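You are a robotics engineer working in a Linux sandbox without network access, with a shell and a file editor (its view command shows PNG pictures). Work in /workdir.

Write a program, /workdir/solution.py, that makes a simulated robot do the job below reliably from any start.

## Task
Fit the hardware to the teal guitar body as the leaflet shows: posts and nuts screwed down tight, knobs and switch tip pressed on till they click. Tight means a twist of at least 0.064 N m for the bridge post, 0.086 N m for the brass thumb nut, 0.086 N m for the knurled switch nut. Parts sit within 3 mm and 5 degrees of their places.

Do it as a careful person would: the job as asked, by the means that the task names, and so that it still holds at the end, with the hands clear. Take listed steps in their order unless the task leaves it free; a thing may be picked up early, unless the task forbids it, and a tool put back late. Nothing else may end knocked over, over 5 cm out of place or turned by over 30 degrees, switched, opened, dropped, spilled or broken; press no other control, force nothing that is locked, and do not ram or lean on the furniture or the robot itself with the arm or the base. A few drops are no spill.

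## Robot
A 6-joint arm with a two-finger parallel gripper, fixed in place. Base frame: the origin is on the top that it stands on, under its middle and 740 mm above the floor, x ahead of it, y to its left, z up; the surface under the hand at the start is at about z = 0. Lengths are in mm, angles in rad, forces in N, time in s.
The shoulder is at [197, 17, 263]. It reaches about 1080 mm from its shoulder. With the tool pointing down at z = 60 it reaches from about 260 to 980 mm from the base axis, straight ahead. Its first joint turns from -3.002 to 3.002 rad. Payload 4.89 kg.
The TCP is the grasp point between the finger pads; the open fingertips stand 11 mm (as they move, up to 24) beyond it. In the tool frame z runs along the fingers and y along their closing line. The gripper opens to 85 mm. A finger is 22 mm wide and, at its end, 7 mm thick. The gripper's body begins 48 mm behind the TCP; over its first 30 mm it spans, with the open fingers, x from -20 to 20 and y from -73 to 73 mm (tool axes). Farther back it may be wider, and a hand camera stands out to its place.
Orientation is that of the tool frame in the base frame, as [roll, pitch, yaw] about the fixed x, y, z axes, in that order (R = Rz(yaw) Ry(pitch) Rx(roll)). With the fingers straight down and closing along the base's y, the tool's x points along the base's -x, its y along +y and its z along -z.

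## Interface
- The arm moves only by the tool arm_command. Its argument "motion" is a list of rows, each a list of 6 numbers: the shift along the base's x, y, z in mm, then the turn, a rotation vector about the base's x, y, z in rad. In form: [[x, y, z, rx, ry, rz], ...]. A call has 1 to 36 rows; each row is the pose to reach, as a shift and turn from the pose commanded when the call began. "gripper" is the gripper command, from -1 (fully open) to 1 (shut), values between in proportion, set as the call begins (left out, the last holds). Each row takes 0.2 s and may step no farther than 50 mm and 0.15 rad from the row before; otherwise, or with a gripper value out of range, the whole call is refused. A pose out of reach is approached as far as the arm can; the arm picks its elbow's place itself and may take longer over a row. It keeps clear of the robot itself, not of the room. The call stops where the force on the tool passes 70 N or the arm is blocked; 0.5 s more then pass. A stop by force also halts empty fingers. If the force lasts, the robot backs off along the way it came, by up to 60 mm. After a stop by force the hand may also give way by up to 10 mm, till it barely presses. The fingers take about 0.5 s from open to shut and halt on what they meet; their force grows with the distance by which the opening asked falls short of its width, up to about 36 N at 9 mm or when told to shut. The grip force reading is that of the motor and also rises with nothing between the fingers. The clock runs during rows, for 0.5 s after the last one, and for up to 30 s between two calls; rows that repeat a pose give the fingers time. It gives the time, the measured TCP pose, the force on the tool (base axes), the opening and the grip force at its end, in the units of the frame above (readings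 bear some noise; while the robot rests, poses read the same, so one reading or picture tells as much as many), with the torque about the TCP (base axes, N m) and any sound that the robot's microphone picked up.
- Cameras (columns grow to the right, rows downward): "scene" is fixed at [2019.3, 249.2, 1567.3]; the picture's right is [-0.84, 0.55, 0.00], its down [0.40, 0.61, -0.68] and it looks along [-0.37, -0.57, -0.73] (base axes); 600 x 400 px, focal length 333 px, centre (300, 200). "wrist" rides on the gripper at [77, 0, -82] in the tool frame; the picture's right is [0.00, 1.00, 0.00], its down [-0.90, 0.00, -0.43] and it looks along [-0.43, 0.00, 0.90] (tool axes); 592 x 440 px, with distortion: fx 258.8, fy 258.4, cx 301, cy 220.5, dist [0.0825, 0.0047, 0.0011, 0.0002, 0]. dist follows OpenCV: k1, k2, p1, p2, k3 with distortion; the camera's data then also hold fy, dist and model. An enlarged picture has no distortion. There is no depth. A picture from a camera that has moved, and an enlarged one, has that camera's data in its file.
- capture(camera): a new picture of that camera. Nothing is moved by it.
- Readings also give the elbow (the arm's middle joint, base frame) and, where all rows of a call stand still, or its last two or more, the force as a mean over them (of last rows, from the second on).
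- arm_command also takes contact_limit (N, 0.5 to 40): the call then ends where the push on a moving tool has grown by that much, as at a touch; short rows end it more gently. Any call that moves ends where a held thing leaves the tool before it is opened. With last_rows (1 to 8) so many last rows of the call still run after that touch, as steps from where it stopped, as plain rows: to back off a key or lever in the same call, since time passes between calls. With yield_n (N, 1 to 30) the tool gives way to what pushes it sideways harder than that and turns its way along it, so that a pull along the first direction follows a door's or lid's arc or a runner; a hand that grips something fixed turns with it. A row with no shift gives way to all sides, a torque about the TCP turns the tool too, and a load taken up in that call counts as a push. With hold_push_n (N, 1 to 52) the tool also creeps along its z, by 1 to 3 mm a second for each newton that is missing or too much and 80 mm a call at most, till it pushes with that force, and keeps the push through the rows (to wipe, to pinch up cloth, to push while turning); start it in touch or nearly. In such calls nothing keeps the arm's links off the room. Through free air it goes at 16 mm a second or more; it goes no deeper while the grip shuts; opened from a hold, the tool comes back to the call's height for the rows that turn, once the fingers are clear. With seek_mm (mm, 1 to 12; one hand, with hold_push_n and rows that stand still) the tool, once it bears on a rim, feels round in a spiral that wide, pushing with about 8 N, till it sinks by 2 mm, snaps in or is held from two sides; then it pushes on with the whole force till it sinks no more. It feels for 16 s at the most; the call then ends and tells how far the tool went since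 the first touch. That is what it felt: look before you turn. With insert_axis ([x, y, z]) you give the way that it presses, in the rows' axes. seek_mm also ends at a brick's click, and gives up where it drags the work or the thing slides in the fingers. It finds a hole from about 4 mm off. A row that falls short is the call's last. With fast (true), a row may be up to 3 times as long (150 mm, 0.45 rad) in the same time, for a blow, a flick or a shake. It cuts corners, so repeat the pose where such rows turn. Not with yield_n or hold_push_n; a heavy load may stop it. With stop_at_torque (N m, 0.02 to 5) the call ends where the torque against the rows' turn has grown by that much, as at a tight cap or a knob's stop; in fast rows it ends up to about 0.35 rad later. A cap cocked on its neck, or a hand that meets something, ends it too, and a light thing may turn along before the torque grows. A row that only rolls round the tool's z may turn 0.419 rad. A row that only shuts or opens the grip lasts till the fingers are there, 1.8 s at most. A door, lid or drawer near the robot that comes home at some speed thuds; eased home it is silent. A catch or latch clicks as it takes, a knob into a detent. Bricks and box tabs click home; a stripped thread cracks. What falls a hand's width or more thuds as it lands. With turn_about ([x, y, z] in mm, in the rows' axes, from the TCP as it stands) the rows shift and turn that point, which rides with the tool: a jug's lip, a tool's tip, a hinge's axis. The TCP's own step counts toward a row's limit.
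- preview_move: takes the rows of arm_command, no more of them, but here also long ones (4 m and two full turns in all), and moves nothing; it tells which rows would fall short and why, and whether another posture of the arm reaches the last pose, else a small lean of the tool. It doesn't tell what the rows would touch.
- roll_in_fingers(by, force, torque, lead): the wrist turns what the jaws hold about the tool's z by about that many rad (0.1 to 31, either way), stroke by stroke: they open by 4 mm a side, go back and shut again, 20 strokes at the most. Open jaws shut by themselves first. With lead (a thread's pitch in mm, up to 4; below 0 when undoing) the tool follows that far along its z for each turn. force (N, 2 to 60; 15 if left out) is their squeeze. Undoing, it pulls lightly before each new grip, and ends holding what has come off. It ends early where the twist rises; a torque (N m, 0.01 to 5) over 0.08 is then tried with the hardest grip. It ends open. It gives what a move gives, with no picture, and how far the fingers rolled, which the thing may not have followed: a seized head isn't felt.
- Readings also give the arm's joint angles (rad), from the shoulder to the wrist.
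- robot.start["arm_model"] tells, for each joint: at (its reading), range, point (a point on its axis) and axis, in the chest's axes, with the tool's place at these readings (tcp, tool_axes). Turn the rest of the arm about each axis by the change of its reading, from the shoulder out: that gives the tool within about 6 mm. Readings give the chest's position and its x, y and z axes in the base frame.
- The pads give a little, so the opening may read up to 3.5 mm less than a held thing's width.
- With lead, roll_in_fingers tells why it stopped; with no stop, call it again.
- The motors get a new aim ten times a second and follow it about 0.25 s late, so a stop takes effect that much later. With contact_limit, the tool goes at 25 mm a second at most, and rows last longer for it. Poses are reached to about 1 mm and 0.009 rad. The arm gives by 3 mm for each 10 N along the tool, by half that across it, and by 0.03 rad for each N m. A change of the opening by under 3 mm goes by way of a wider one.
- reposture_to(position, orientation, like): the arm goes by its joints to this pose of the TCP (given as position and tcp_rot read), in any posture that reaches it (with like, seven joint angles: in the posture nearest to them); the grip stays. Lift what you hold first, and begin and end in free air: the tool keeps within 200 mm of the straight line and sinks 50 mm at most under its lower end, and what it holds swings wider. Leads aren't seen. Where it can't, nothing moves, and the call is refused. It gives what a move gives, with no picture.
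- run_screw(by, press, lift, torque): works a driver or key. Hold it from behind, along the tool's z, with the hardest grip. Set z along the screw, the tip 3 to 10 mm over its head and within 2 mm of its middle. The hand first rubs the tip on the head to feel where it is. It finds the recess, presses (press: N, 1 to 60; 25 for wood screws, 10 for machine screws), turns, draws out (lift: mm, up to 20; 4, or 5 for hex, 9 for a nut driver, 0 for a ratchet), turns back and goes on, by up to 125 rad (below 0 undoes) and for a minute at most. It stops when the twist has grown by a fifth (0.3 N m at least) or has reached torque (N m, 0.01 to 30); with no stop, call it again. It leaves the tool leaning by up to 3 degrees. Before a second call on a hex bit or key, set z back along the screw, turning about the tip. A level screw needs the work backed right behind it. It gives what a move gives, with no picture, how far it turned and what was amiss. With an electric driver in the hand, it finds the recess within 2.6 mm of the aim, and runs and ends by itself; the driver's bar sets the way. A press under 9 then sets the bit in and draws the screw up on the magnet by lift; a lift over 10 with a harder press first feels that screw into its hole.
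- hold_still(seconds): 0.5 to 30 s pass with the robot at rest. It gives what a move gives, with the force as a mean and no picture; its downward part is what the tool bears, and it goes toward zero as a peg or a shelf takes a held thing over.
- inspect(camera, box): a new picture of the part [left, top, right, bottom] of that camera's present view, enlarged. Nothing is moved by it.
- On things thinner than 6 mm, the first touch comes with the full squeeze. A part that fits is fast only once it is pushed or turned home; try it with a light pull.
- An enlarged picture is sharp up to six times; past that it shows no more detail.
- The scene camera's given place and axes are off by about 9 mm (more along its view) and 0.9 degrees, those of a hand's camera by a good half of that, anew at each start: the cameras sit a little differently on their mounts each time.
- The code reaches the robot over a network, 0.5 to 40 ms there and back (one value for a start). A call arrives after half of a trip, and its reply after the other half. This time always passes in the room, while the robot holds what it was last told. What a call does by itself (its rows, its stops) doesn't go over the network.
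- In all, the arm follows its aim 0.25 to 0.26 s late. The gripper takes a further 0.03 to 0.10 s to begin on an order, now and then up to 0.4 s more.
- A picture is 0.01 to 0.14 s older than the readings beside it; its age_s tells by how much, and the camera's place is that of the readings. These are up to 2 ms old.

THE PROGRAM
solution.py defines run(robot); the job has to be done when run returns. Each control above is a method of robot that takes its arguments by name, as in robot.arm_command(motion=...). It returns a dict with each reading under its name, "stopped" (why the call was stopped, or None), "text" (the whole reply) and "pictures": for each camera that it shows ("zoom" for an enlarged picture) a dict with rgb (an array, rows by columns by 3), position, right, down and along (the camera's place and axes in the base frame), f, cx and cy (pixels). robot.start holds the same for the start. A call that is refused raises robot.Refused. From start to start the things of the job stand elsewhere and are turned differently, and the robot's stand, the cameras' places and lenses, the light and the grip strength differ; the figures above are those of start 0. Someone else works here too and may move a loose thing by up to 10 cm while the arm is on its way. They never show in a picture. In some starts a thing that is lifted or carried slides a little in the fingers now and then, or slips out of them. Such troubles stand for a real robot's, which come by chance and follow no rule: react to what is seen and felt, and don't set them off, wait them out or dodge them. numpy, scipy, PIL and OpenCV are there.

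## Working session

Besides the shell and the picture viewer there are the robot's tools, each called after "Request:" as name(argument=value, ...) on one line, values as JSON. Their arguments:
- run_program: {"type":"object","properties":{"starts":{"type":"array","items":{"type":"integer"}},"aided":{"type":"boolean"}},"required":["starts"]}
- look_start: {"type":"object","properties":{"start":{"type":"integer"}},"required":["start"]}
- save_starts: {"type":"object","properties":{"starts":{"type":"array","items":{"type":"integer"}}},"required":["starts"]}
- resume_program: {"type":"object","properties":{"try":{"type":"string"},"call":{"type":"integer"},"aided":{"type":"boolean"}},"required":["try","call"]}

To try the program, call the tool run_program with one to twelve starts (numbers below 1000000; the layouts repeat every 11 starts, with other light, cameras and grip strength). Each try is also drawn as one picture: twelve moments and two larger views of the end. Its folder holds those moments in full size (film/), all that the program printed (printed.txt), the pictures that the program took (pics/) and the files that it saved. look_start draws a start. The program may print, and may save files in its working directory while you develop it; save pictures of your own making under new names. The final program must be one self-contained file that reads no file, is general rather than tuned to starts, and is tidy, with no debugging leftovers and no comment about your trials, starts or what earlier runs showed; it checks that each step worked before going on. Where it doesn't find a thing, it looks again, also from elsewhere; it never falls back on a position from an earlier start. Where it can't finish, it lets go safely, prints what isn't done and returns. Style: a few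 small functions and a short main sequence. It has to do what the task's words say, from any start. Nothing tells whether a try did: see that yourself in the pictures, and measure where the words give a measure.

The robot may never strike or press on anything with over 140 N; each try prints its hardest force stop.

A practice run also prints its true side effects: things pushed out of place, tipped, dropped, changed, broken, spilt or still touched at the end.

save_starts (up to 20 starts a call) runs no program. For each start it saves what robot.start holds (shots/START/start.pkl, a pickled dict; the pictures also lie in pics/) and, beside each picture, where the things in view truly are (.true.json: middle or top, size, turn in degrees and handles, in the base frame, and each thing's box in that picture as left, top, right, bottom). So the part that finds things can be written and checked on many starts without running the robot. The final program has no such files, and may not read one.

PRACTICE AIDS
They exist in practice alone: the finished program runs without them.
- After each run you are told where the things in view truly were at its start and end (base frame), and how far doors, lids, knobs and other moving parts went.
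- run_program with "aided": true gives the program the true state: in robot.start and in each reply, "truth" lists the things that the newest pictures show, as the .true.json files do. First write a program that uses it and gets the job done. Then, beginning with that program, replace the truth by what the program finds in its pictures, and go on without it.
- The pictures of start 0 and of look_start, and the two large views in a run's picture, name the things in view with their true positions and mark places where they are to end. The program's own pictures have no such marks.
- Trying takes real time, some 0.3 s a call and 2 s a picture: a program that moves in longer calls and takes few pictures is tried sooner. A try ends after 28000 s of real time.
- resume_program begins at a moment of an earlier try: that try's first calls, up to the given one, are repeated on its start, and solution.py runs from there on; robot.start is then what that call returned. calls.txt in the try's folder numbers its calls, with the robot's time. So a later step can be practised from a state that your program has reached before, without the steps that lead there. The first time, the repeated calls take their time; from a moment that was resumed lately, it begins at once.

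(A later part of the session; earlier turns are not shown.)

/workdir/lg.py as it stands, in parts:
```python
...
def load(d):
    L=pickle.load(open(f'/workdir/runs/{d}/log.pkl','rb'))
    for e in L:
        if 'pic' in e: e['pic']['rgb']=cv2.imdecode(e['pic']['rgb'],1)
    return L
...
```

View /workdir/v/a.png

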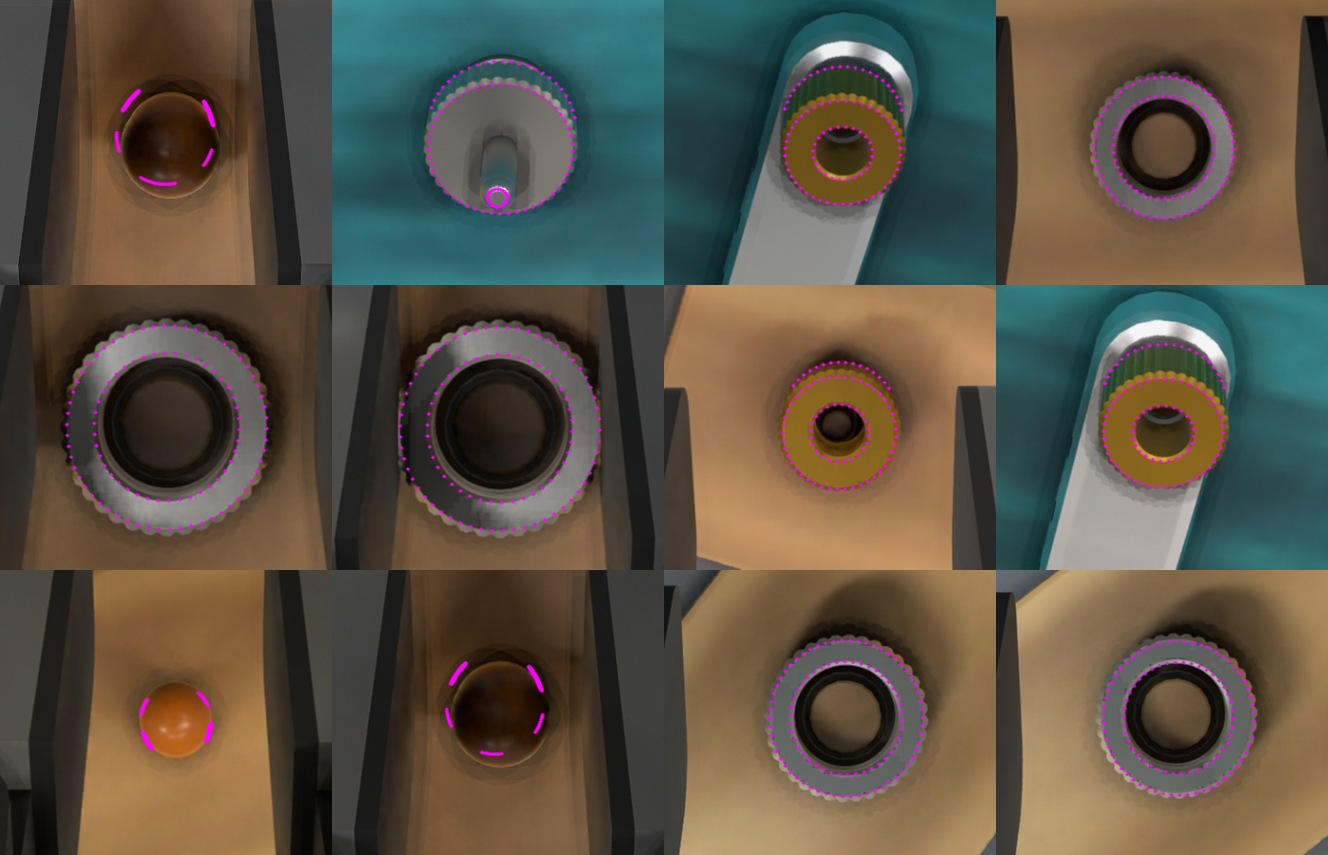

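```bash
cd /workdir && python - <<'E'
import re,ast,pickle,numpy as np
np.set_printoptions(precision=2,suppress=True,linewidth=200)
for s in (111,112,113,116,117,118,119,120):
    last=None; part=None
    C=pickle.load(open(f'runs/021_start{s}/cmd.pkl','rb'))
    for l in open(f'runs/021_start{s}/printed.txt'):
        m=re.match(r'([a-z ]+) \((.*)\) ([\d.]+)$',l.rstrip())
        if m: part=m[1]; t=float(m[3])
        if l.startswith('survey'): last=ast.literal_eval(l[7:])
        if 'no way to grip' in l:
            c=[c for c in C if c['clock']<=t+0.01][-1]; P=c['pose']
            print(s,part,t,[x[1:] for x in last if x[0]==part],'from',P[:3,3],round(np.degrees(np.arctan2(-P[0,1],P[1,1]))),np.array(c['joints']))
E
```

```text
111 wide pickup ring 1408.2 [([290.8, -0.8, 0.0], 1.87), ([278.3, -172.0, 0.0], 1.83)] from [ 311.6 -315.5  109.2] -180 [-1.24  0.17  0.    2.41  2.58  1.57  1.9 ]
112 switch disc 834.9 [([165.2, -112.3, 20.0], 1.91)] from [ 309.9 -477.   120. ] -180 [-1.34  0.39  0.    2.02  2.41  1.57  1.8 ]
112 switch disc 839.9 [([165.3, -112.3, 20.0], 1.91)] from [ 309.9 -477.1  150.2] -180 [-1.34  0.34  0.    2.    2.33  1.57  1.8 ]
112 slim pickup ring 1271.2 [([300.4, -68.4, 0.0], 1.87)] from [ 330.9 -427.2  107.9] 180 [-1.27  0.36  0.    2.13  2.48  1.57  1.87]
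113 switch tip 1627.6 [([169.1, -38.1, 12.0], 1.49)] from [ 310.9 -315.2  108.7] 179 [-1.24  0.17  0.    2.41  2.58  1.57  1.93]
113 switch tip 1632.5 [([169.3, -37.8, 12.0], 1.49)] from [ 310.6 -314.9  149.5] 179 [-1.24  0.05  0.    2.37  2.42  1.57  1.93]
116 wide pickup ring 1580.5 [([315.2, -178.2, 0.0], 1.86), ([292.4, -21.1, 0.0], 1.85)] from [ 330.  -372.   111.2] -180 [-1.23  0.27  0.    2.25  2.52  1.58  1.91]
117 switch tip 1315.2 [([174.1, -45.5, 12.0], 1.58)] from [ 321.4 -317.9  108.4] 180 [-1.21  0.18  0.    2.39  2.57  1.58  1.94]
118 wide pickup ring 1153.5 [([64.4, 267.9, 0.0], 1.88), ([198.4, 267.2, 0.0], 1.85)] from [368.6 258.4 109.8] -90 [0.36 0.16 0.   2.41 2.57 1.57 1.93]
119 wide pickup ring 1238.5 [([309.2, -17.6, 0.0], 1.9), ([310.3, -162.6, 0.0], 1.88)] from [ 309.8 -317.2  109.9] -180 [-1.24  0.17  0.    2.41  2.58  1.57  1.9 ]
120 wide pickup ring 1131.9 [([308.7, 10.1, 0.0], 1.88), ([302.7, -181.6, 0.0], 1.87)] from [ 310.  -317.4  111.9] -180 [-1.24  0.16  0.    2.4   2.56  1.58  1.9 ]
120 switch tip 1373.3 [([163.6, -7.7, 12.0], 1.51)] from [ 490.4 -212.   269.1] -26 [-0.71  0.13  0.    1.86  1.79  1.62 -0.25]
```

```bash
cd /workdir && wc -l src/*.py && cat src/a_shapes.py src/b_vision.py
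```

```text
  219 src/a_shapes.py
  148 src/b_vision.py
  170 src/c_arm.py
   73 src/d_body.py
   79 src/e_bench.py
   77 src/f_pick.py
  191 src/g_place.py
  957 total
"""Fit the hardware to the teal guitar body, in the order of the leaflet.

Every thing is known by its edges. The hand camera is calibrated on the body, the loose parts are
looked for around it, and each part is measured before it is gripped, in the fingers and on its seat.
Lengths are in mm, angles in rad, poses are 4 x 4 matrices. The hand's frame has its origin at the TCP,
z up along the fingers, y along their closing line and the camera on its -x side.
"""
from collections import Counter
from dataclasses import dataclass
from itertools import product

import cv2
import numpy as np
from numpy.linalg import inv, norm
from scipy.optimize import least_squares
from scipy.spatial.transform import Rotation

X, Y, Z, ROLL, PITCH, YAW = range(6)
FLAT = (X, Y, YAW)


class Trouble(Exception):
    """A step did not work."""


# ---------------------------------------------------------------- geometry

def frame(at=(0, 0, 0), yaw=0.0, tilt=0.0):
    pose = np.eye(4)
    pose[:3, :3] = Rotation.from_euler("ZY", [yaw, tilt]).as_matrix()
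    pose[:3, 3] = at
    return pose


def nudge(change):
    """The pose of a shift and a rotation vector."""
    pose = frame(change[:3])
    pose[:3, :3] = Rotation.from_rotvec(change[3:]).as_matrix()
    return pose


def change_of(pose):
    return np.r_[pose[:3, 3], Rotation.from_matrix(pose[:3, :3]).as_rotvec()]


def carry(pose, points):
    return np.asarray(points) @ pose[:3, :3].T + pose[:3, 3]


def raised(pose, by):
    return frame((0, 0, by)) @ pose


def yaw_of(pose):
    return np.arctan2(-pose[0, 1], pose[1, 1])


def tilt_of(pose):
    return np.arctan2(-pose[2, 0], pose[2, 2])


def wrap(angle, period=2 * np.pi):
    return (angle + period / 2) % period - period / 2


# ---------------------------------------------------------------- the things

# An edge point is a row: place, outward normal, and when it shows. A RIM always shows, a FOOT
# where its wall faces the camera, and SKIN where the line of sight grazes it.
RIM, FOOT, SKIN = range(3)


def trace(corners, z, shows=RIM):
    """Edge points spread evenly along a closed level polygon that runs anticlockwise."""
    corners = np.vstack([corners, corners[:1]])
    run = np.r_[0, np.cumsum(norm(np.diff(corners, axis=0), axis=1))]
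    count = int(np.clip(run[-1], 24, 300))
    steps = (np.arange(count) + 0.5) * run[-1] / count
    xy = np.c_[np.interp(steps, run, corners[:, 0]), np.interp(steps, run, corners[:, 1])]
    ahead = np.roll(xy, -1, axis=0) - np.roll(xy, 1, axis=0)
    normal = ahead[:, ::-1] * (1, -1) / norm(ahead, axis=1, keepdims=True)
    return np.c_[xy, np.full(count, z), normal, np.zeros(count), np.full(count, shows)]


def slab(half_x, half_y, corner, z, at=(0, 0), shows=RIM):
    turn = (np.arange(96) + 0.5) * np.pi / 48
    way = np.c_[np.cos(turn), np.sin(turn)]
    return trace(way * corner + np.sign(way) * (half_x - corner, half_y - corner) + at, z, shows)


def circle(radius, z, at=(0, 0), shows=RIM):
    return slab(radius, radius, radius, z, at, shows)


def dome(radius, z):
    """The skin of an upright cylinder that ends in a half ball about height z."""
    turn, rise = (a.ravel() for a in np.meshgrid(np.radians(np.arange(0, 360, 2)), np.radians(np.arange(0, 90, 3))))
    ball = np.c_[np.cos(turn) * np.cos(rise), np.sin(turn) * np.cos(rise), np.sin(rise)]
    walls = [np.c_[ball[:180] * radius + (0, 0, h), ball[:180]] for h in np.arange(1, z, 1.0)]
    skin = np.vstack([np.c_[ball * radius + (0, 0, z), ball]] + walls)
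    return np.c_[skin, np.full(len(skin), SKIN)]


def poles(rows):
    return [circle(2.35, 22, (x, y)) for x in range(-25, 26, 10) for y in rows]


@dataclass(eq=False)
class Kind:
    """A kind of thing. Its frame stands in the middle of its underside, x along its length."""
    name: str
    size: tuple             # length, width, height
    face: float             # height of the face by which it is recognised
    edges: np.ndarray
    paint: np.ndarray       # points that have its hue
    hue: str = "plain"
    grip: float = 0.0       # height of the fingertips when they hold it
    rest: float = 0.0       # height at which it waits on its holder

    def __post_init__(self):
        self.round = self.size[0] == self.size[1]
        self.free = (X, Y) if self.round else FLAT
        bold = np.vstack([loop for loop in self.edges if self.round or len(loop) > 24])
        bold = bold[(bold[:, 6] == RIM) & (abs(bold[:, 2] - self.face) < 2.5)]
        self.sketch = bold if len(bold) else circle(self.size[0] / 2, self.face)
        self.edges, self.paint = np.vstack(self.edges), self.paint[:, :3]
        length, width, height = self.size
        rim = slab(length / 2, width / 2, width / 2 if self.round else 1, 0)[::2, :3]
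        self.hull = np.vstack([rim, rim + (0, 0, height)])


POST = Kind("bridge post", (18, 18, 30), 18, [circle(8.4, 18), circle(1.1, 30), circle(8.9, 12.3, shows=FOOT)],
            circle(5.5, 18), grip=13, rest=4)
THUMB_NUT = Kind("brass thumb nut", (16, 16, 10), 10, [circle(7.3, 10), circle(3.75, 10), circle(7.9, 0.5, shows=FOOT)],
                 circle(5.5, 10), "brass", grip=2, rest=16)
TAILPIECE = Kind("tailpiece", (101, 19, 12), 11.5,
                 [slab(49.8, 8.8, 8.8, 11.2), circle(3.43, 12, (-41, 0)), circle(3.43, 12, (41, 0))],
                 slab(30, 4, 1, 12), grip=2.5)
BRIDGE = Kind("saddle bridge", (88, 13, 12.5), 9.3,
              [slab(43.3, 6.3, 6.3, 9.2), circle(2.42, 9.4, (-37, 0)), circle(2.42, 9.4, (37, 0))],
              slab(41, 5, 5, 9.3), grip=2)
JACK_CUP = Kind("jack cup", (29, 29, 25.4), 25, [circle(3.25, 24.2), circle(9, 24.2), circle(9.95, 25.4),
                                                 circle(13.45, 25.4), circle(14.4, 24.4, shows=FOOT)],
                circle(6, 24), grip=15.5)
DISC = Kind("switch disc", (33, 33, 2), 2, [circle(16.4, 2), circle(6.45, 2)], circle(11, 2), grip=-6, rest=20)
SWITCH_NUT = Kind("switch nut", (20, 20, 8), 8, [circle(9.3, 8), circle(6.75, 8), circle(9.9, 0.4, shows=FOOT)],
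                  circle(8, 8), grip=0.7, rest=12)
TIP = Kind("switch tip", (9, 9, 17), 12.5, [dome(4.5, 12.5), circle(4.3, 0.3, shows=FOOT)],
           circle(2, 14), "orange", grip=4, rest=12)
KNOB = Kind("control knob", (24, 24, 16), 16, [circle(7.85, 16.1), circle(11.75, 0.4, shows=FOOT)],
            circle(9.3, 14), grip=4)
SILVER_PICKUP = Kind("silver pickup", (70, 38, 22), 21.5, [slab(34.4, 18.4, 2.5, 21)] + poles((-9.4, 9.4)),
                     slab(30, 14.5, 1, 21.5), grip=11.5)
BLACK_PICKUP = Kind("black pickup", (70, 38, 22), 21.5, [slab(34.7, 18.8, 2.9, 20.1)] + poles((-9.4, 9.4)),
                    slab(30, 14.5, 1, 21.5), grip=11.5)
SLIM_PICKUP = Kind("slim white pickup", (70, 18, 22), 21.5, [slab(34.65, 8.7, 7.9, 21.5)] + poles((0,)),
                   slab(28, 5, 1, 21.5), grip=11.5)
WIDE_RING = Kind("wide pickup ring", (88, 46, 7), 7, [slab(43.6, 22.9, 2.9, 7), slab(35.6, 19.6, 3.1, 7)]
                 + [circle(1.3, 7, at) for at in product((-40, 40), (-17, 17))], slab(38, 21.2, 1, 7), grip=1.5)
SLIM_RING = Kind("slim pickup ring", (88, 26, 7), 7, [slab(43.6, 12.95, 2.9, 7), slab(35.6, 9.65, 6.1, 7)]
                 + [circle(1.3, 7, (x, 0)) for x in (-40, 40)], slab(38, 11.2, 1, 7), grip=1.5)
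POST_HOLDER = Kind("post holder", (176, 48, 16), 16, [slab(87.5, 23.5, 4, 15.7)], slab(80, 18, 2, 16), "wood")
SWITCH_HOLDER = Kind("switch parts holder", (140, 48, 12), 12, [slab(69.5, 23.5, 4, 11.7)], slab(64, 20, 2, 12), "wood")
HOLDERS = [POST_HOLDER, SWITCH_HOLDER]

# The body's frame stands on the table under the middle of the two bushings, x toward the neck.
TOP = 42.0
BUSHINGS = [(0, 37), (0, -37)]
STUDS = [(-46, 41), (-46, -41)]
POTS = [(-86, -104), (-34, -118), (18, -106), (65, -82)]
JACK, SWITCH = (-114, -52), (186, 80)
CAVITIES = [(50, 0), (105, 0), (160, 0)]
OUTLINE = np.array([
    (-130, -118), (-114, -134), (-104, -140), (-82, -151), (-57, -156), (-22, -156), (2, -152), (32, -140),
    (80, -113), (106, -104), (120, -104), (136, -106), (186, -124), (199, -125), (212, -122), (224, -113),
    (230, -101), (231, -93), (225, -62), (228, -52), (231, -46), (241, -36), (254, -29), (254, 35), (253, 54),
    (248, 74), (243, 87), (234, 100), (218, 113), (197, 120), (176, 120), (124, 105), (102, 104), (80, 109),
    (16, 140), (-24, 151), (-55, 151), (-74, 148), (-94, 140), (-109, 130), (-116, 124), (-126, 110), (-130, 98),
    (-132, 78), (-126, 46), (-124, 23), (-132, 2), (-151, -35), (-154, -47), (-154, -73), (-144, -99)], float)
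MARKS = {
    **{at: np.vstack([circle(6.4, 44, at), circle(4.26, 44, at)]) for at in BUSHINGS},
    **{at: np.vstack([circle(6.38, 45.9, at), circle(2, 64, at)]) for at in STUDS},
    **{at: np.vstack([circle(7.3, 42.55, at), circle(2, 56.2, at)]) for at in POTS},
    JACK: circle(11.2, TOP, JACK),
    SWITCH: np.vstack([circle(5, 52, SWITCH), circle(1.1, 68.7, SWITCH), circle(6, 51, SWITCH, FOOT)]),
    CAVITIES[0]: slab(19.55, 35.55, 3.2, TOP, CAVITIES[0]),
    CAVITIES[1]: slab(9.55, 35.55, 6.2, TOP, CAVITIES[1]),
    CAVITIES[2]: slab(19.55, 35.55, 3.2, TOP, CAVITIES[2]),
}
BODY = Kind("guitar body", (410, 309, TOP), TOP, [trace(OUTLINE, TOP)] + [MARKS[at][::2] for at in CAVITIES + [JACK]],
            trace(0.85 * OUTLINE, TOP), "teal")
LEAFLET = Kind("leaflet", (420, 297, 2), 0, [slab(210, 148.5, 1, 0)], slab(205, 143.5, 1, 0))
LEAN = nudge(np.array([0, 0, 0, 1.1, 0, 0])) @ frame((0, 148.5, 0))    # the leaflet, from the middle of its lower edge


@dataclass(eq=False)
class Thing:
    kind: Kind
    pose: np.ndarray
    merit: float = 0.0

    def gaps(self, points):
        """How far each of the points is from it."""
        local, (length, width, height) = carry(inv(self.pose), points), self.kind.size
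        if self.kind is BODY:
            side = [-cv2.pointPolygonTest(OUTLINE.astype(np.float32), tuple(point), True) for point in local[:, :2]]
        elif self.kind.round:
            side = norm(local[:, :2], axis=1) - width / 2
        else:
            side = norm(np.maximum(abs(local[:, :2]) - (length / 2, width / 2), 0), axis=1)
        return np.hypot(np.maximum(side, 0), np.maximum(local[:, 2] - height, 0))

    def overlaps(self, other):
        if (self.kind in HOLDERS) != (other.kind in HOLDERS) and max(self.kind.rest, other.kind.rest) > 0:
            return False
        return any(a.gaps(carry(b.pose, b.kind.paint) * (1, 1, 0)).min() == 0 for a, b in ((self, other), (other, self)))

    def shows_in(self, shot):
        return shot.covers(shot.pixels(carry(self.pose, self.kind.paint))).all()
# ---------------------------------------------------------------- seeing

class Shot:
    """A picture without distortion, and the pose of the camera that took it."""

    def __init__(self, picture, pose):
        self.rgb = cv2.GaussianBlur(picture["rgb"].astype(np.float32), (0, 0), 0.7)
        self.f, self.centre = picture["f"], np.array([picture["cx"], picture["cy"]])
        self.pose = pose
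        self.clear = np.pad(np.ones(np.array(self.rgb.shape[:2]) - 8, np.uint8), 4)
        some = self.rgb[::4, ::4].reshape(-1, 3)
        pale = some[(np.ptp(some, axis=1) < 0.25 * some.max(axis=1)) & (some.max(axis=1) > 40)]
        self.grey = np.median(pale, axis=0) if len(pale) > 100 else np.full(3, 128.0)

    def pixels(self, points):
        seen = (points - self.pose[:3, 3]) @ self.pose[:3, :3]
        return seen[..., :2] / np.maximum(seen[..., 2:], 1.0) * self.f + self.centre

    def hide(self, points):
        """Leave out what lies behind a convex thing."""
        cv2.fillConvexPoly(self.clear, cv2.convexHull(self.pixels(points).clip(-9999, 9999).astype(np.int32)), 0)

    def covers(self, pixels):
        column, row = np.moveaxis(np.clip(pixels, 0, np.array(self.clear.shape[::-1]) - 1).astype(int), -1, 0)
        return self.clear[row, column] > 0

    def sample(self, pixels):
        return cv2.remap(self.rgb, pixels.astype(np.float32), None, cv2.INTER_CUBIC, borderMode=cv2.BORDER_REPLICATE)


def showing(edges, pose, shot):
    """The edge points that the camera can see, and the direction of the edge at each."""
    sight = carry(inv(pose), shot.pose[:3, 3]) - edges[:, :3]
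    sight /= norm(sight, axis=1, keepdims=True)
    facing, shows = (sight * edges[:, 3:6]).sum(axis=1), edges[:, 6]
    along = np.cross(edges[:, 3:6], np.where(shows[:, None] == SKIN, sight, (0, 0, 1)))
    keep = (shows == RIM) | (shows == FOOT) & (facing > 0.05) | (shows == SKIN) & (abs(facing) < 0.012)
    return edges[keep, :3], along[keep]


def edge_gaps(shot, points, along, window):
    """For each point: its normal in the picture, and how far along it, in pixels, the nearest strong edge
    lies (NaN for none). Also the pixels to a mm."""
    at = shot.pixels(points)
    normal = (shot.pixels(points + 0.01 * along) - at)[:, ::-1] * (1, -1)
    normal /= norm(normal, axis=1, keepdims=True) + 1e-12
    scale = shot.f / np.median((points - shot.pose[:3, 3]) @ shot.pose[:3, 2])
    reach = max(window * scale, 1.5)
    steps = np.arange(-np.ceil(reach) - 1, np.ceil(reach) + 1.1, 0.5)
    sideways = normal[:, None, ::-1] * (1, -1)
    line = at[:, None] + steps[:, None] * normal[:, None]
    profile = sum(shot.sample(line + k * sideways) for k in (-1, 0, 1)) / 3
    slope, steps = norm(profile[:, 2:] - profile[:, :-2], axis=2), steps[1:-1]
    before, peak, after = slope[:, :-2], slope[:, 1:-1], slope[:, 2:]
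    merit = peak * (peak >= before) * (peak > after) * np.exp(-0.5 * (steps[1:-1] / reach) ** 2)
    best = np.arange(len(at)), merit.argmax(axis=1)
    bend = np.minimum(before[best] - 2 * peak[best] + after[best], -1e-6)
    gap = steps[1:-1][best[1]] + 0.25 * (before[best] - after[best]) / bend
    return normal, np.where((merit[best] > 2.5) & shot.covers(at), gap, np.nan), scale


def fit(shot, edges, pose, free=FLAT, window=1.5, trust=3.0):
    """Move the pose along its free axes till the edges lie on those of the picture, which may be up to
    `window` mm off. Where the picture leaves it open, the pose stays within about `trust` mm of the guess.
    Returns the pose and the share of the edge points that the picture bears out."""
    unit = np.array([1, 1, 1, 0.03, 0.03, 0.03])[:, None] * np.eye(6)
    axes, moved = unit[list(free)], np.zeros(len(free))
    for reach in [*np.geomspace(window, 0.3, 6), 0.3, 0.3]:
        points, along = showing(edges, pose, shot)
        normal, gap, scale = edge_gaps(shot, carry(pose, points), along @ pose[:3, :3].T, reach)
        good = np.isfinite(gap)
        if good.sum() < 8:
            return pose, 0.0
        points, normal, gap = points[good], normal[good], gap[good]
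        here = shot.pixels(carry(pose, points))
        slopes = np.array([((shot.pixels(carry(pose @ nudge(0.01 * axis), points)) - here) * normal).sum(axis=1)
                           for axis in axes]).T / 0.01
        step, hold = np.zeros(len(free)), (2 / trust) ** 2
        for _ in range(6):
            weight = 1 / (1 + ((gap - slopes @ step) / max(0.3 * reach * scale, 0.5)) ** 2)
            step = np.linalg.solve(slopes.T * weight @ slopes + hold * np.eye(len(free)),
                                   slopes.T @ (weight * gap) - hold * moved)
        pose, moved = pose @ nudge(step @ axes), moved + step
    return pose, support(shot, edges, pose)


def support(shot, edges, pose):
    """The share of the edges in view that the picture bears out. Ends count as much as sides."""
    points, along = showing(edges, pose, shot)
    points, is_end = carry(pose, points), abs(along[:, 1]) > abs(along[:, 0])
    _, gap, scale = edge_gaps(shot, points, along @ pose[:3, :3].T, 0.8)
    inside, met = shot.covers(shot.pixels(points)), abs(gap) < max(0.25 * scale, 0.8)
    return np.mean([met[group].sum() / max(inside[group].sum(), min(0.4 * group.sum(), 50), 1) for group in (is_end, ~is_end)])


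def grain(image):
    """The direction of the edges in an image, with the angle doubled and the strength capped."""
    across, down = cv2.Sobel(image, -1, 1, 0, scale=1 / 8), cv2.Sobel(image, -1, 0, 1, scale=1 / 8)
    xx, yy, xy = ((a * b).sum(axis=2) for a, b in ((across, across), (down, down), (across, down)))
    return cv2.GaussianBlur(np.dstack([xx - yy, 2 * xy]) / (xx + yy + 30)[..., None], (0, 0), 0.8)


def search(shot, kind, guess, reach, yaws, step, count=1):
    """The best rough poses of a kind within `reach` of the guess, in its plane, turned by any of the yaws."""
    edges = kind.sketch
    radius = int(norm(edges[:, :2], axis=1).max() / step) + 2
    line = np.arange(-int(reach / step) - radius, int(reach / step) + radius + 1) * step
    plane = np.dstack([*np.meshgrid(line, line), np.full((len(line), len(line)), kind.face)])
    pixels = shot.pixels(carry(guess, plane))
    picture = grain(shot.sample(pixels)) * shot.covers(pixels)[..., None].astype(np.float32)
    scores = []
    for yaw in yaws:
        spots = np.round(carry(frame(yaw=yaw), edges[:, :3])[:, :2] / step).astype(int) + radius
        double = 2 * (np.arctan2(edges[:, 4], edges[:, 3]) + yaw)
        stencil = np.zeros((2 * radius + 1, 2 * radius + 1, 2), np.float32)
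        np.add.at(stencil, (spots[:, 1], spots[:, 0]), np.c_[np.cos(double), np.sin(double)] / len(edges))
        scores.append(cv2.matchTemplate(picture, stencil, cv2.TM_CCORR))
    best, turn = np.max(scores, axis=0), np.argmax(scores, axis=0)
    found = []
    for _ in range(count):
        row, column = np.unravel_index(best.argmax(), best.shape)
        shift = line[column + radius], line[row + radius], 0
        found.append((guess @ frame(shift, yaws[turn[row, column]]), float(best[row, column])))
        cv2.circle(best, (int(column), int(row)), int(0.6 * kind.size[1] / step), -1, -1)
    return found


def colours(shot, pose, points):
    """The colours at points of a thing, as shares of the picture's grey."""
    return shot.sample(shot.pixels(carry(pose, points))[None])[0].clip(1) / shot.grey


def hues(rgb):
    red, green, blue = rgb.T
    return np.select([red < 0.75 * green, red > 1.7 * green, green > 1.75 * blue, red > 1.5 * blue],
                     ["teal", "orange", "brass", "wood"], "plain")


def painted(shot, kind, pose):
    """The share of a thing at this pose that has the kind's hue. A black pickup's poles outshine its face."""
    paint = colours(shot, pose, kind.paint)
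    if kind in (SILVER_PICKUP, BLACK_PICKUP):
        shine = colours(shot, pose, [pole[:, :3].mean(axis=0) for pole in poles((-9.4, 9.4))])
        if (np.median(shine) > 1.15 * np.median(paint)) != (kind is BLACK_PICKUP):
            return 0.0
    return np.mean(hues(paint) == kind.hue)
```

```bash
cd /workdir && cat src/c_arm.py src/d_body.py
```

```text
# ---------------------------------------------------------------- moving

TOOL = np.diag([-1.0, 1.0, -1.0, 1.0])      # the tool's axes in the hand's frame
CRUISE = 150.0                              # a height of the TCP at which hand and load clear everything


def finger_reach(width):
    """How far the fingertips stand beyond the TCP at an opening."""
    return np.sqrt(57.15 ** 2 - (width / 2 - 6) ** 2) - 32.85


def hand_hull(width):
    """Points on the outside of each finger and of each finger's links, at an opening."""
    finger = [(0, 0), (3.5, 0), (7, 0), (7, 8), (13, 9), (13, 20), (13, 33), (0, 38)]
    links = [(0, 38), (13, 33), (36, 40), (45, 65), (0, 65)]
    return [np.array([(x, side * (width / 2 + out), z - finger_reach(width))
                      for x in np.linspace(-half, half, 5) for out, z in profile])
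            for side in (-1, 1) for profile, half in ((finger, 11), (links, 19))]


class Arm:
    """The robot in terms of hand poses.

    Its joints move in notches of most of a mm. So `aim`, the pose that it is told to hold, is averaged over
    the readings after short moves, while `pose` is where the hand is."""

    def __init__(self, robot):
        self.robot, self.leaflet = robot, None
        self.note(robot.start)
        self.lens = robot.start["pictures"]["wrist"]
        camera = frame(self.lens["position"])
        camera[:3, :3] = Rotation.from_matrix(np.c_[self.lens["right"], self.lens["down"], self.lens["along"]]).as_matrix()
        self.mount = inv(self.pose) @ camera
        self.axis = np.array(robot.start["arm_model"]["point"][0][:2]) + robot.start["chest position"][:2]

    def note(self, reply):
        self.pose = frame(reply["position"])
        self.pose[:3, :3] = Rotation.from_euler("xyz", reply["tcp_rot"]).as_matrix() @ TOOL[:3, :3]
        self.aim, self.readings = self.pose, 1
        self.width, self.stopped, self.text = reply["grip_width"], reply.get("stopped"), reply["text"]
        self.force = np.array(reply.get("mean force", reply["ft_force"]))
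        self.reply = reply  # dev

    def command(self, poses, **options):
        short, readings = norm(poses[-1][:3, 3] - self.aim[:3, 3]) < 20, self.readings
        self.note(self.robot.arm_command(motion=self.rows(poses), **options))
        miss = change_of(inv(poses[-1]) @ self.pose)
        if short and not self.stopped and norm(miss[:3]) < 2.5:
            self.readings = min(readings + 1, 4)
            self.aim = poses[-1] @ nudge(miss / self.readings)

    def rows(self, poses):
        turns = [Rotation.from_matrix(pose[:3, :3] @ self.aim[:3, :3].T).as_rotvec() for pose in poses]
        return [np.r_[pose[:3, 3] - self.aim[:3, 3], turn].tolist() for pose, turn in zip(poses, turns)]

    def bearing(self, point):
        return np.arctan2(point[1] - self.axis[1], point[0] - self.axis[0])

    def polar(self, pose):
        """Bearing, radius, height, yaw from the bearing (within the last joint's range) and tilt."""
        bearing, radius = self.bearing(pose[:3, 3]), norm(pose[:2, 3] - self.axis)
        lag = np.arcsin(133 / max(radius, 250))
        return np.array([bearing, radius, pose[2, 3], wrap(yaw_of(pose) - bearing + lag) - lag, tilt_of(pose)])

    def path(self, poses, step=40.0):
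        """Poses in short steps through the given ones, swinging round the robot's axis."""
        between, last = [], self.aim
        for pose in poses:
            start, change = self.polar(last), self.polar(pose) - self.polar(last)
            way = np.hypot(change[0] * max(start[1], start[1] + change[1]), norm(change[1:3]))
            count = int(max(way / step, np.hypot(change[0] + change[3], change[4]) / 0.12)) + 1
            for share in np.arange(1, count) / count:
                bearing, radius, z, yaw, tilt = start + share * change
                at = self.axis + radius * np.array([np.cos(bearing), np.sin(bearing)])
                between.append(frame((*at, z), bearing + yaw, tilt))
            between.append(pose)
            last = pose
        return between

    def route(self, goal):
        """The way to a pose, over everything that lies between."""
        height = max(CRUISE, min(self.aim[2, 3], goal[2, 3]))
        return [raised(pose, height - pose[2, 3]) for pose in (self.aim, goal) if pose[2, 3] < height - 2] + [goal]

    def clearance(self, pose):
        """How far hand, camera, wrist and forearm stay from the leaflet at a pose."""
        if self.leaflet is None:
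            return np.inf
        hand = carry(pose, [(0, 0, 30), (0, 0, 90), (-60, 0, 90), (0, 0, 140), (0, 0, 190), (0, 0, 242)])
        turn = self.bearing(hand[-1]) - np.arcsin(134 / max(norm(hand[-1, :2] - self.axis), 134))
        side, inward = np.array([-np.sin(turn), np.cos(turn), 0]), -np.array([np.cos(turn), np.sin(turn), -0.4])
        back = np.cross(pose[:3, 2], side)
        wrist = hand[-1] + 100 * back / norm(back) - np.outer((0, 50, 100, 150), side)
        forearm = wrist[2] - 27 * side + np.outer((50, 100, 150), inward)
        return min(self.leaflet.gaps(hand[:1])[0] - 25, self.leaflet.gaps(np.vstack([hand[1:], wrist, forearm])).min() - 50)

    def reaches(self, poses):
        steps = self.path(poses)
        if min(map(self.clearance, steps)) < min(0, self.clearance(self.aim)) - 2:
            return False
        stride = len(steps) // 30 + 1
        chosen = [pose for k, pose in enumerate(steps) if k % stride == 0 or any(pose is goal for goal in poses)]
        try:
            return "short" not in self.robot.preview_move(motion=self.rows(chosen))["text"]
        except self.robot.Refused:
            return False

    def move(self, *poses, step=40.0):
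        """Go through free air and come to rest."""
        steps = self.path(poses, step)
        while steps:
            some, steps = steps[:22], steps[22:]
            self.command(some + some[-1:] * 3)
            if self.stopped or "out of reach" in self.text:
                raise Trouble(f"a move ended early ({self.stopped or 'out of reach'})")

    def settle(self, goal, stops):
        """Come down to a pose with so many stops on the last mm, which average out the notches."""
        for k in reversed(range(stops)):
            self.move(raised(goal, 1.7 * k))

    def sink(self, goal, force, step):
        """Go down to a pose in steps of this length, or till the push has grown by the force.
        Returns how far above the pose the hand has ended."""
        steps = self.path([goal], max(step, norm(self.aim[:3, 3] - goal[:3, 3]) / 30))
        self.command(steps + [goal] * 2, contact_limit=force)
        return self.pose[2, 3] - goal[2, 3]

    def creep(self, goal, within):
        """Edge toward a nearby pose till the hand is that close to it."""
        for _ in range(4):
            if norm(self.pose[:3, 3] - goal[:3, 3]) > within:
                self.move(goal)

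    def feel(self, force):
        """Feel round for the way down, then push with the force."""
        self.command([self.aim] * 4, hold_push_n=force, seek_mm=3, insert_axis=[0, 0, -1])

    def lift(self, by, step=10.0):
        self.move(raised(self.aim, by), step=step)

    def grip(self, width):
        aim, readings = self.aim, self.readings
        self.command([aim] * 4, gripper=1 - 2 * min(width, 85) / 85)
        self.aim, self.readings = aim, readings

    def shoot(self, point, span):
        """An enlarged picture, `span` mm wide, about a point."""
        camera, lens = self.pose @ self.mount, self.lens
        seen = carry(inv(camera), point)
        ray = seen[:2] / seen[2]
        middle = np.array([lens["cx"], lens["cy"]]) + lens["f"] * ray * (1 + lens.get("dist", [0])[0] * ray @ ray)
        size = np.array(lens["rgb"].shape[1::-1], float)
        half = size / 2 * np.clip(span * lens["f"] / seen[2] / size[0], 1 / 6, 0.98)
        middle = np.clip(middle, half, size - half)
        box = np.r_[middle - half, middle + half].tolist()
        shot = Shot(self.robot.inspect(camera="wrist", box=box)["pictures"]["zoom"], camera)
        for points in hand_hull(self.width):
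            shot.hide(carry(self.pose, points))
        return shot

    def look(self, point, distance, span, turn=0.0, tilts=(0.2, 0.5, -0.1, 0.8, -0.35)):
        """A picture of a point from as nearly above as the arm allows; None where it is out of reach."""
        for tilt in tilts:
            pose = frame(point, self.bearing(point) + turn, tilt) @ frame(distance * np.array([-0.2, 0, 0.98]))
            way = self.route(pose @ frame(-self.mount[:3, 3]))
            if self.reaches(way):
                self.move(*way)
                return self.shoot(point, span)
        return None
# ---------------------------------------------------------------- the body and the camera's mount

def find_body(arm):
    """The rough pose of the body, from high views all round the robot."""
    arm.lift(420 - arm.pose[2, 3], 40)
    near = sorted(np.radians([-50, 25]), key=lambda bearing: abs(bearing - arm.bearing(arm.pose[:3, 3])))
    for bearing in [*near, *np.radians([-15, -80, 65, 100])]:
        spot = np.r_[arm.axis + 500 * np.array([np.cos(bearing), np.sin(bearing)]), TOP]
        shot = arm.look(spot, 480, 2000)
        if shot is None:
            continue
        for pose, score in search(shot, BODY, frame((*spot[:2], 0)), 330, np.radians(np.arange(0, 360, 2)), 4.0, 2):
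            if score > 0.42 and painted(shot, BODY, pose) > 0.7:
                return pose
    raise Trouble("the guitar body was not found")


def find_leaflet(arm, body):
    """The leaflet, which stands behind the body: the place at which its lower rim outshines what lies outside it."""
    shot = arm.look(carry(body, (40, 130, 0)), 500, 2000)
    if shot is None:
        raise Trouble("the leaflet's place is out of reach")
    rim = LEAFLET.edges[LEAFLET.edges[:, 1] < 0][::3]
    shifts = np.array(list(product(range(-200, 280, 6), range(100, 400, 5), [0])))
    found = []
    for yaw in np.radians(np.arange(-44, 45, 2)):
        inside, outside = (shot.pixels(carry(body, carry(frame(yaw=yaw) @ LEAN, rim[:, :3] + by * rim[:, 3:6]) + shifts[:, None]))
                           for by in (-4, 5))
        contrast = ((shot.sample(inside) - shot.sample(outside)).min(axis=2) * shot.covers(inside)).mean(axis=1)
        found.append(Thing(LEAFLET, body @ frame(shifts[contrast.argmax()], yaw) @ LEAN, contrast.max() / shot.grey.mean()))
    return max(found, key=lambda thing: thing.merit)


def sight_body(shot, guess, edges):
    """The pose at which the body shows in a picture, though the camera's place may be well off."""
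    turns = np.radians(np.arange(-4, 4.1, 1))
    rough = [search(shot, BODY, raised(guess, dz), 25, turns, 1.2)[0] for dz in (-12, -8, -4, 0, 4, 8, 12)]
    pose, _ = fit(shot, BODY.edges, max(rough, key=lambda found: found[1])[0], range(6), 3.0, 10.0)
    return fit(shot, edges, pose, range(6), 2.0, 10.0)


def calibrate(arm, body):
    """Find where the camera truly sits on the hand, from views of the body's marks at several turns and
    tilts of the hand. Returns the body's pose."""
    edges, views = np.vstack(list(MARKS.values())), []
    for turn, tilt in ((0, 0.2), (0, 0.8), (1.5, 0.7), (2.3, 0.0), (-1.5, 0.7), (-1.5, -0.15), (-2.9, 0.5), (0, -0.15)):
        shot = arm.look(carry(body, (15, -25, TOP)), 215, 270, turn, (tilt,))
        if shot is None:
            continue
        pose, share = sight_body(shot, body, edges)
        if share > 0.55:
            points = edges[shot.covers(shot.pixels(carry(pose, edges[:, :3]))), :3][::10]
            views.append((shot, arm.pose, points, shot.pixels(carry(pose, points))))
            body = frame(pose[:3, 3], yaw_of(pose)) if len(views) == 1 else body
    if len(views) < 5:
        raise Trouble("the body's marks were not seen from enough sides")

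    def unpack(change):
        return arm.mount @ nudge(change[:6]), body @ frame(change[6:9], change[9])

    def misses(change):
        mount, pose = unpack(change)
        for shot, hand, _, _ in views:
            shot.pose = hand @ mount
        return np.concatenate([shot.pixels(carry(pose, points)) - seen for shot, _, points, seen in views]).ravel()

    result = least_squares(misses, np.zeros(10), loss="soft_l1", x_scale="jac")
    if np.median(abs(result.fun)) > 1.0:
        raise Trouble("the views of the body do not agree")
    arm.mount, body = unpack(result.x)
    return body
```

```bash
cd /workdir && cat src/e_bench.py src/f_pick.py
```

```text
# ---------------------------------------------------------------- what lies where

# Spots about the body at which parts are looked for, nearest first.
SPOTS = [(-290, -60), (-290, 150), (380, 100), (400, -80)]
SPARE_SPOTS = [(-160, 160), (-60, -40), (170, -20), (80, 130), (480, -30), (-400, 110), (-390, -90), (-180, -130), (290, -130)]


def recognise(shot, kind, middle, reach, level):
    """The things of a kind that may lie at a level within `reach` of a point."""
    yaws = [0] if kind.round else np.radians(np.arange(0, 180, 4))
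    step = 0.8 if kind.round else 1.7
    for pose, score in search(shot, kind, frame((*middle[:2], level)), reach, yaws, step, 6 if kind.round else 5):
        if score > 0.3 and Thing(kind, pose).shows_in(shot):
            pose, share = fit(shot, kind.edges, pose, kind.free, 2.5)
            if share > 0.6 and score + share > 1.25 and painted(shot, kind, pose) > 0.5:
                yield Thing(kind, pose, float(score + share))


class Bench:
    """The body, and the loose things as they were last seen."""

    def __init__(self, arm, body, kinds):
        self.arm, self.body = arm, body
        self.loose = Counter(kinds + HOLDERS)
        self.things = []
        self.marks = np.vstack(list(MARKS.values()))

    def scan(self, spot, levels):
        """Look at a spot about the body for kinds at their levels."""
        point = carry(self.body, (*spot, 10))
        shot = self.arm.look(point, 330, 390)
        if shot is None:
            return
        seen = self.things + [thing for kind, level in levels for thing in recognise(shot, kind, point, 220, level)]
        self.things = []
        for thing in sorted(seen, key=lambda thing: -thing.merit):
            if len(self.all(thing.kind)) < self.loose[thing.kind] and not any(map(thing.overlaps, self.things)):
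                self.things.append(thing)

    def all(self, kind):
        return [thing for thing in self.things if thing.kind is kind]

    def find(self, kind):
        """A loose thing of a kind. Where none is known, all of them are looked for anew."""
        if not self.all(kind):
            self.things = []
            levels = [(other, other.rest) for other in +self.loose]
            for spot in SPOTS:
                self.scan(spot, levels)
            for spot in SPARE_SPOTS:
                if not self.all(kind):
                    self.scan(spot, levels + [(kind, 0)] * (kind.rest > 0))
            print('survey',[(t.kind.name,t.pose[:3,3].round(1).tolist(),round(t.merit,2)) for t in self.things])  # dev
            print('  missing',[k.name for k,c in self.loose.items() if len(self.all(k))<c])  # dev
        if not self.all(kind):
            raise Trouble("it was not found")
        return self.all(kind)[0]

    def room(self, thing, points):
        """How far the points are from everything but this thing and its holder."""
        others = [other for other in self.things if other is not thing and not (other.kind in HOLDERS and thing.kind.rest)]
        return min(other.gaps(points).min() for other in others + [Thing(BODY, self.body), self.arm.leaflet])

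    def mount(self, thing):
        """Note a part, in the body's frame, as fitted: its edges replace the marks that it hides."""
        edges, turn = thing.kind.edges[thing.kind.edges[:, 6] == RIM], thing.pose[:3, :3]
        edges = np.c_[carry(thing.pose, edges[:, :3]), edges[:, 3:6] @ turn.T, edges[:, 6]]
        self.marks = np.vstack([self.marks[thing.gaps(self.marks[:, :3]) > 2], edges])
        self.loose[thing.kind] -= 1

    def relocate(self):
        """Find the body anew."""
        rough = find_body(self.arm)
        shot = self.arm.look(carry(rough, (30, -25, TOP)), 230, 300, tilts=(0.4, 0.2, 0.6))
        pose, share = fit(shot, self.marks, raised(rough, self.body[2, 3]), FLAT, 5.0, 10.0) if shot else (rough, 0)
        print('  relocate',pose[:3,3],np.degrees(yaw_of(pose)),share)  # dev
        if share < 0.5:
            raise Trouble("the body's marks were not seen")
        self.body = pose
# ---------------------------------------------------------------- picking up

SLACK = 7.0     # how much wider than a part the fingers open
HOVER = 60.0    # height from which a part is measured
CORNER = {0: 11, 0.2: 5, 0.4: 3.2, 0.6: 2.2, 0.75: 0}   # tilts of the hand, and how far from the pads' lowest end it holds


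def grip_pose(kind, turn=0.0, tilt=0, offset=0.0):
    """The hand's pose in a part's frame."""
    return (frame(yaw=turn) @ frame((offset + CORNER[tilt], 0, kind.grip), 0, tilt)
            @ frame((-11, 0, finger_reach(kind.size[1]))))


def awkwardness(arm, bench, pose):
    """Low where the camera, or the wrist of a tilted hand, is on the knobs' side of the body, away from
    the leaflet. Infinite where the wrist is too near the leaflet or the robot, or too far from the robot."""
    if not 225 < norm(carry(pose, (0, 0, 242))[:2] - arm.axis) < 900 or arm.clearance(pose) < 0:
        return np.inf
    tilt = tilt_of(pose)
    away = yaw_of(bench.body) + (np.pi / 2 if tilt < 0.15 else -np.pi / 2)
    return 12 * tilt + abs(wrap(yaw_of(pose) - away))


def plan_grip(arm, bench, thing):
    """The easiest grip on a thing that the arm reaches and that has room for the fingers."""
    kind, options = thing.kind, []
    turns = np.radians(np.arange(0, 360, 15 if kind.round else 180))
    for turn, tilt, offset in product(turns, CORNER, (0,) if kind.round else (0, -10, 10, -20, 20)):
        hold = grip_pose(kind, turn, tilt, offset)
        cost = awkwardness(arm, bench, thing.pose @ hold) + abs(offset) / 8
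        if np.isfinite(cost):
            room = bench.room(thing, carry(thing.pose @ hold, np.vstack(hand_hull(kind.size[1] + SLACK))))
            options.append((cost + 2 * max(0, 5 - room) + 30 * (room < 1), hold))
    for n,(cost, hold) in enumerate(sorted(options, key=lambda option: option[0])):
        goal = thing.pose @ hold
        if arm.reaches(arm.route(raised(goal, HOVER)) + [goal]):
            print('  grip',n,round(cost,1),'yaw',round(np.degrees(yaw_of(goal))),'tilt',round(tilt_of(goal),2),hold[:3,3],'clear',round(arm.clearance(goal)))  # dev
            return hold
    raise Trouble("there is no way to grip it")


def measure(arm, kind, guess, reach):
    """The pose of a part that lies near the guess, from a close picture."""
    shot = arm.shoot(carry(guess, (0, 0, kind.face)), 1.35 * kind.size[0] + 2.5 * reach + 5)
    yaws = [0] if kind.round else np.radians(np.arange(-10, 11, 2))
    rough, _ = search(shot, kind, guess, reach, yaws, 0.3 if kind.round else 0.7)[0]
    pose, share = fit(shot, kind.edges, rough, kind.free)
    d=inv(guess)@pose; print('  measure',shot.idx,d[:3,3],round(np.degrees(yaw_of(d)),2),round(share,2))  # dev
    if share < 0.5:
        raise Trouble("it is not where it was expected")
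    return pose


def take(arm, thing, hold):
    """Close the fingers on a thing. Returns its pose in the hand."""
    kind = thing.kind
    arm.grip(kind.size[1] + SLACK)
    arm.move(*arm.route(raised(thing.pose @ hold, HOVER)))
    thing.pose = measure(arm, kind, thing.pose, 12)
    goal = thing.pose @ hold
    arm.settle(raised(goal, kind.size[2] - kind.grip + 5), 2)
    if arm.sink(goal, 8, 4) > 2.5:
        raise Trouble("the fingers met something on their way down")
    arm.creep(goal, 0.9)
    measure(arm, kind, thing.pose, 2)
    arm.grip(0)
    print('  width',arm.width,arm.force,arm.pose[:3,3]-goal[:3,3])  # dev
    if not -4 < arm.width - kind.size[1] < 1.5:
        raise Trouble("the fingers did not close on it")
    return inv(arm.pose) @ measure(arm, kind, frame(thing.pose[:3, 3], yaw_of(arm.pose)), 3)


def put_back(arm, thing, held):
    """Set a held thing down where it was taken."""
    goal = frame(thing.pose[:3, 3], yaw_of(arm.pose @ held) if thing.kind.round else yaw_of(thing.pose)) @ inv(held)
    arm.move(*arm.route(raised(goal, 30)))
    arm.sink(goal, 6, 2)
```

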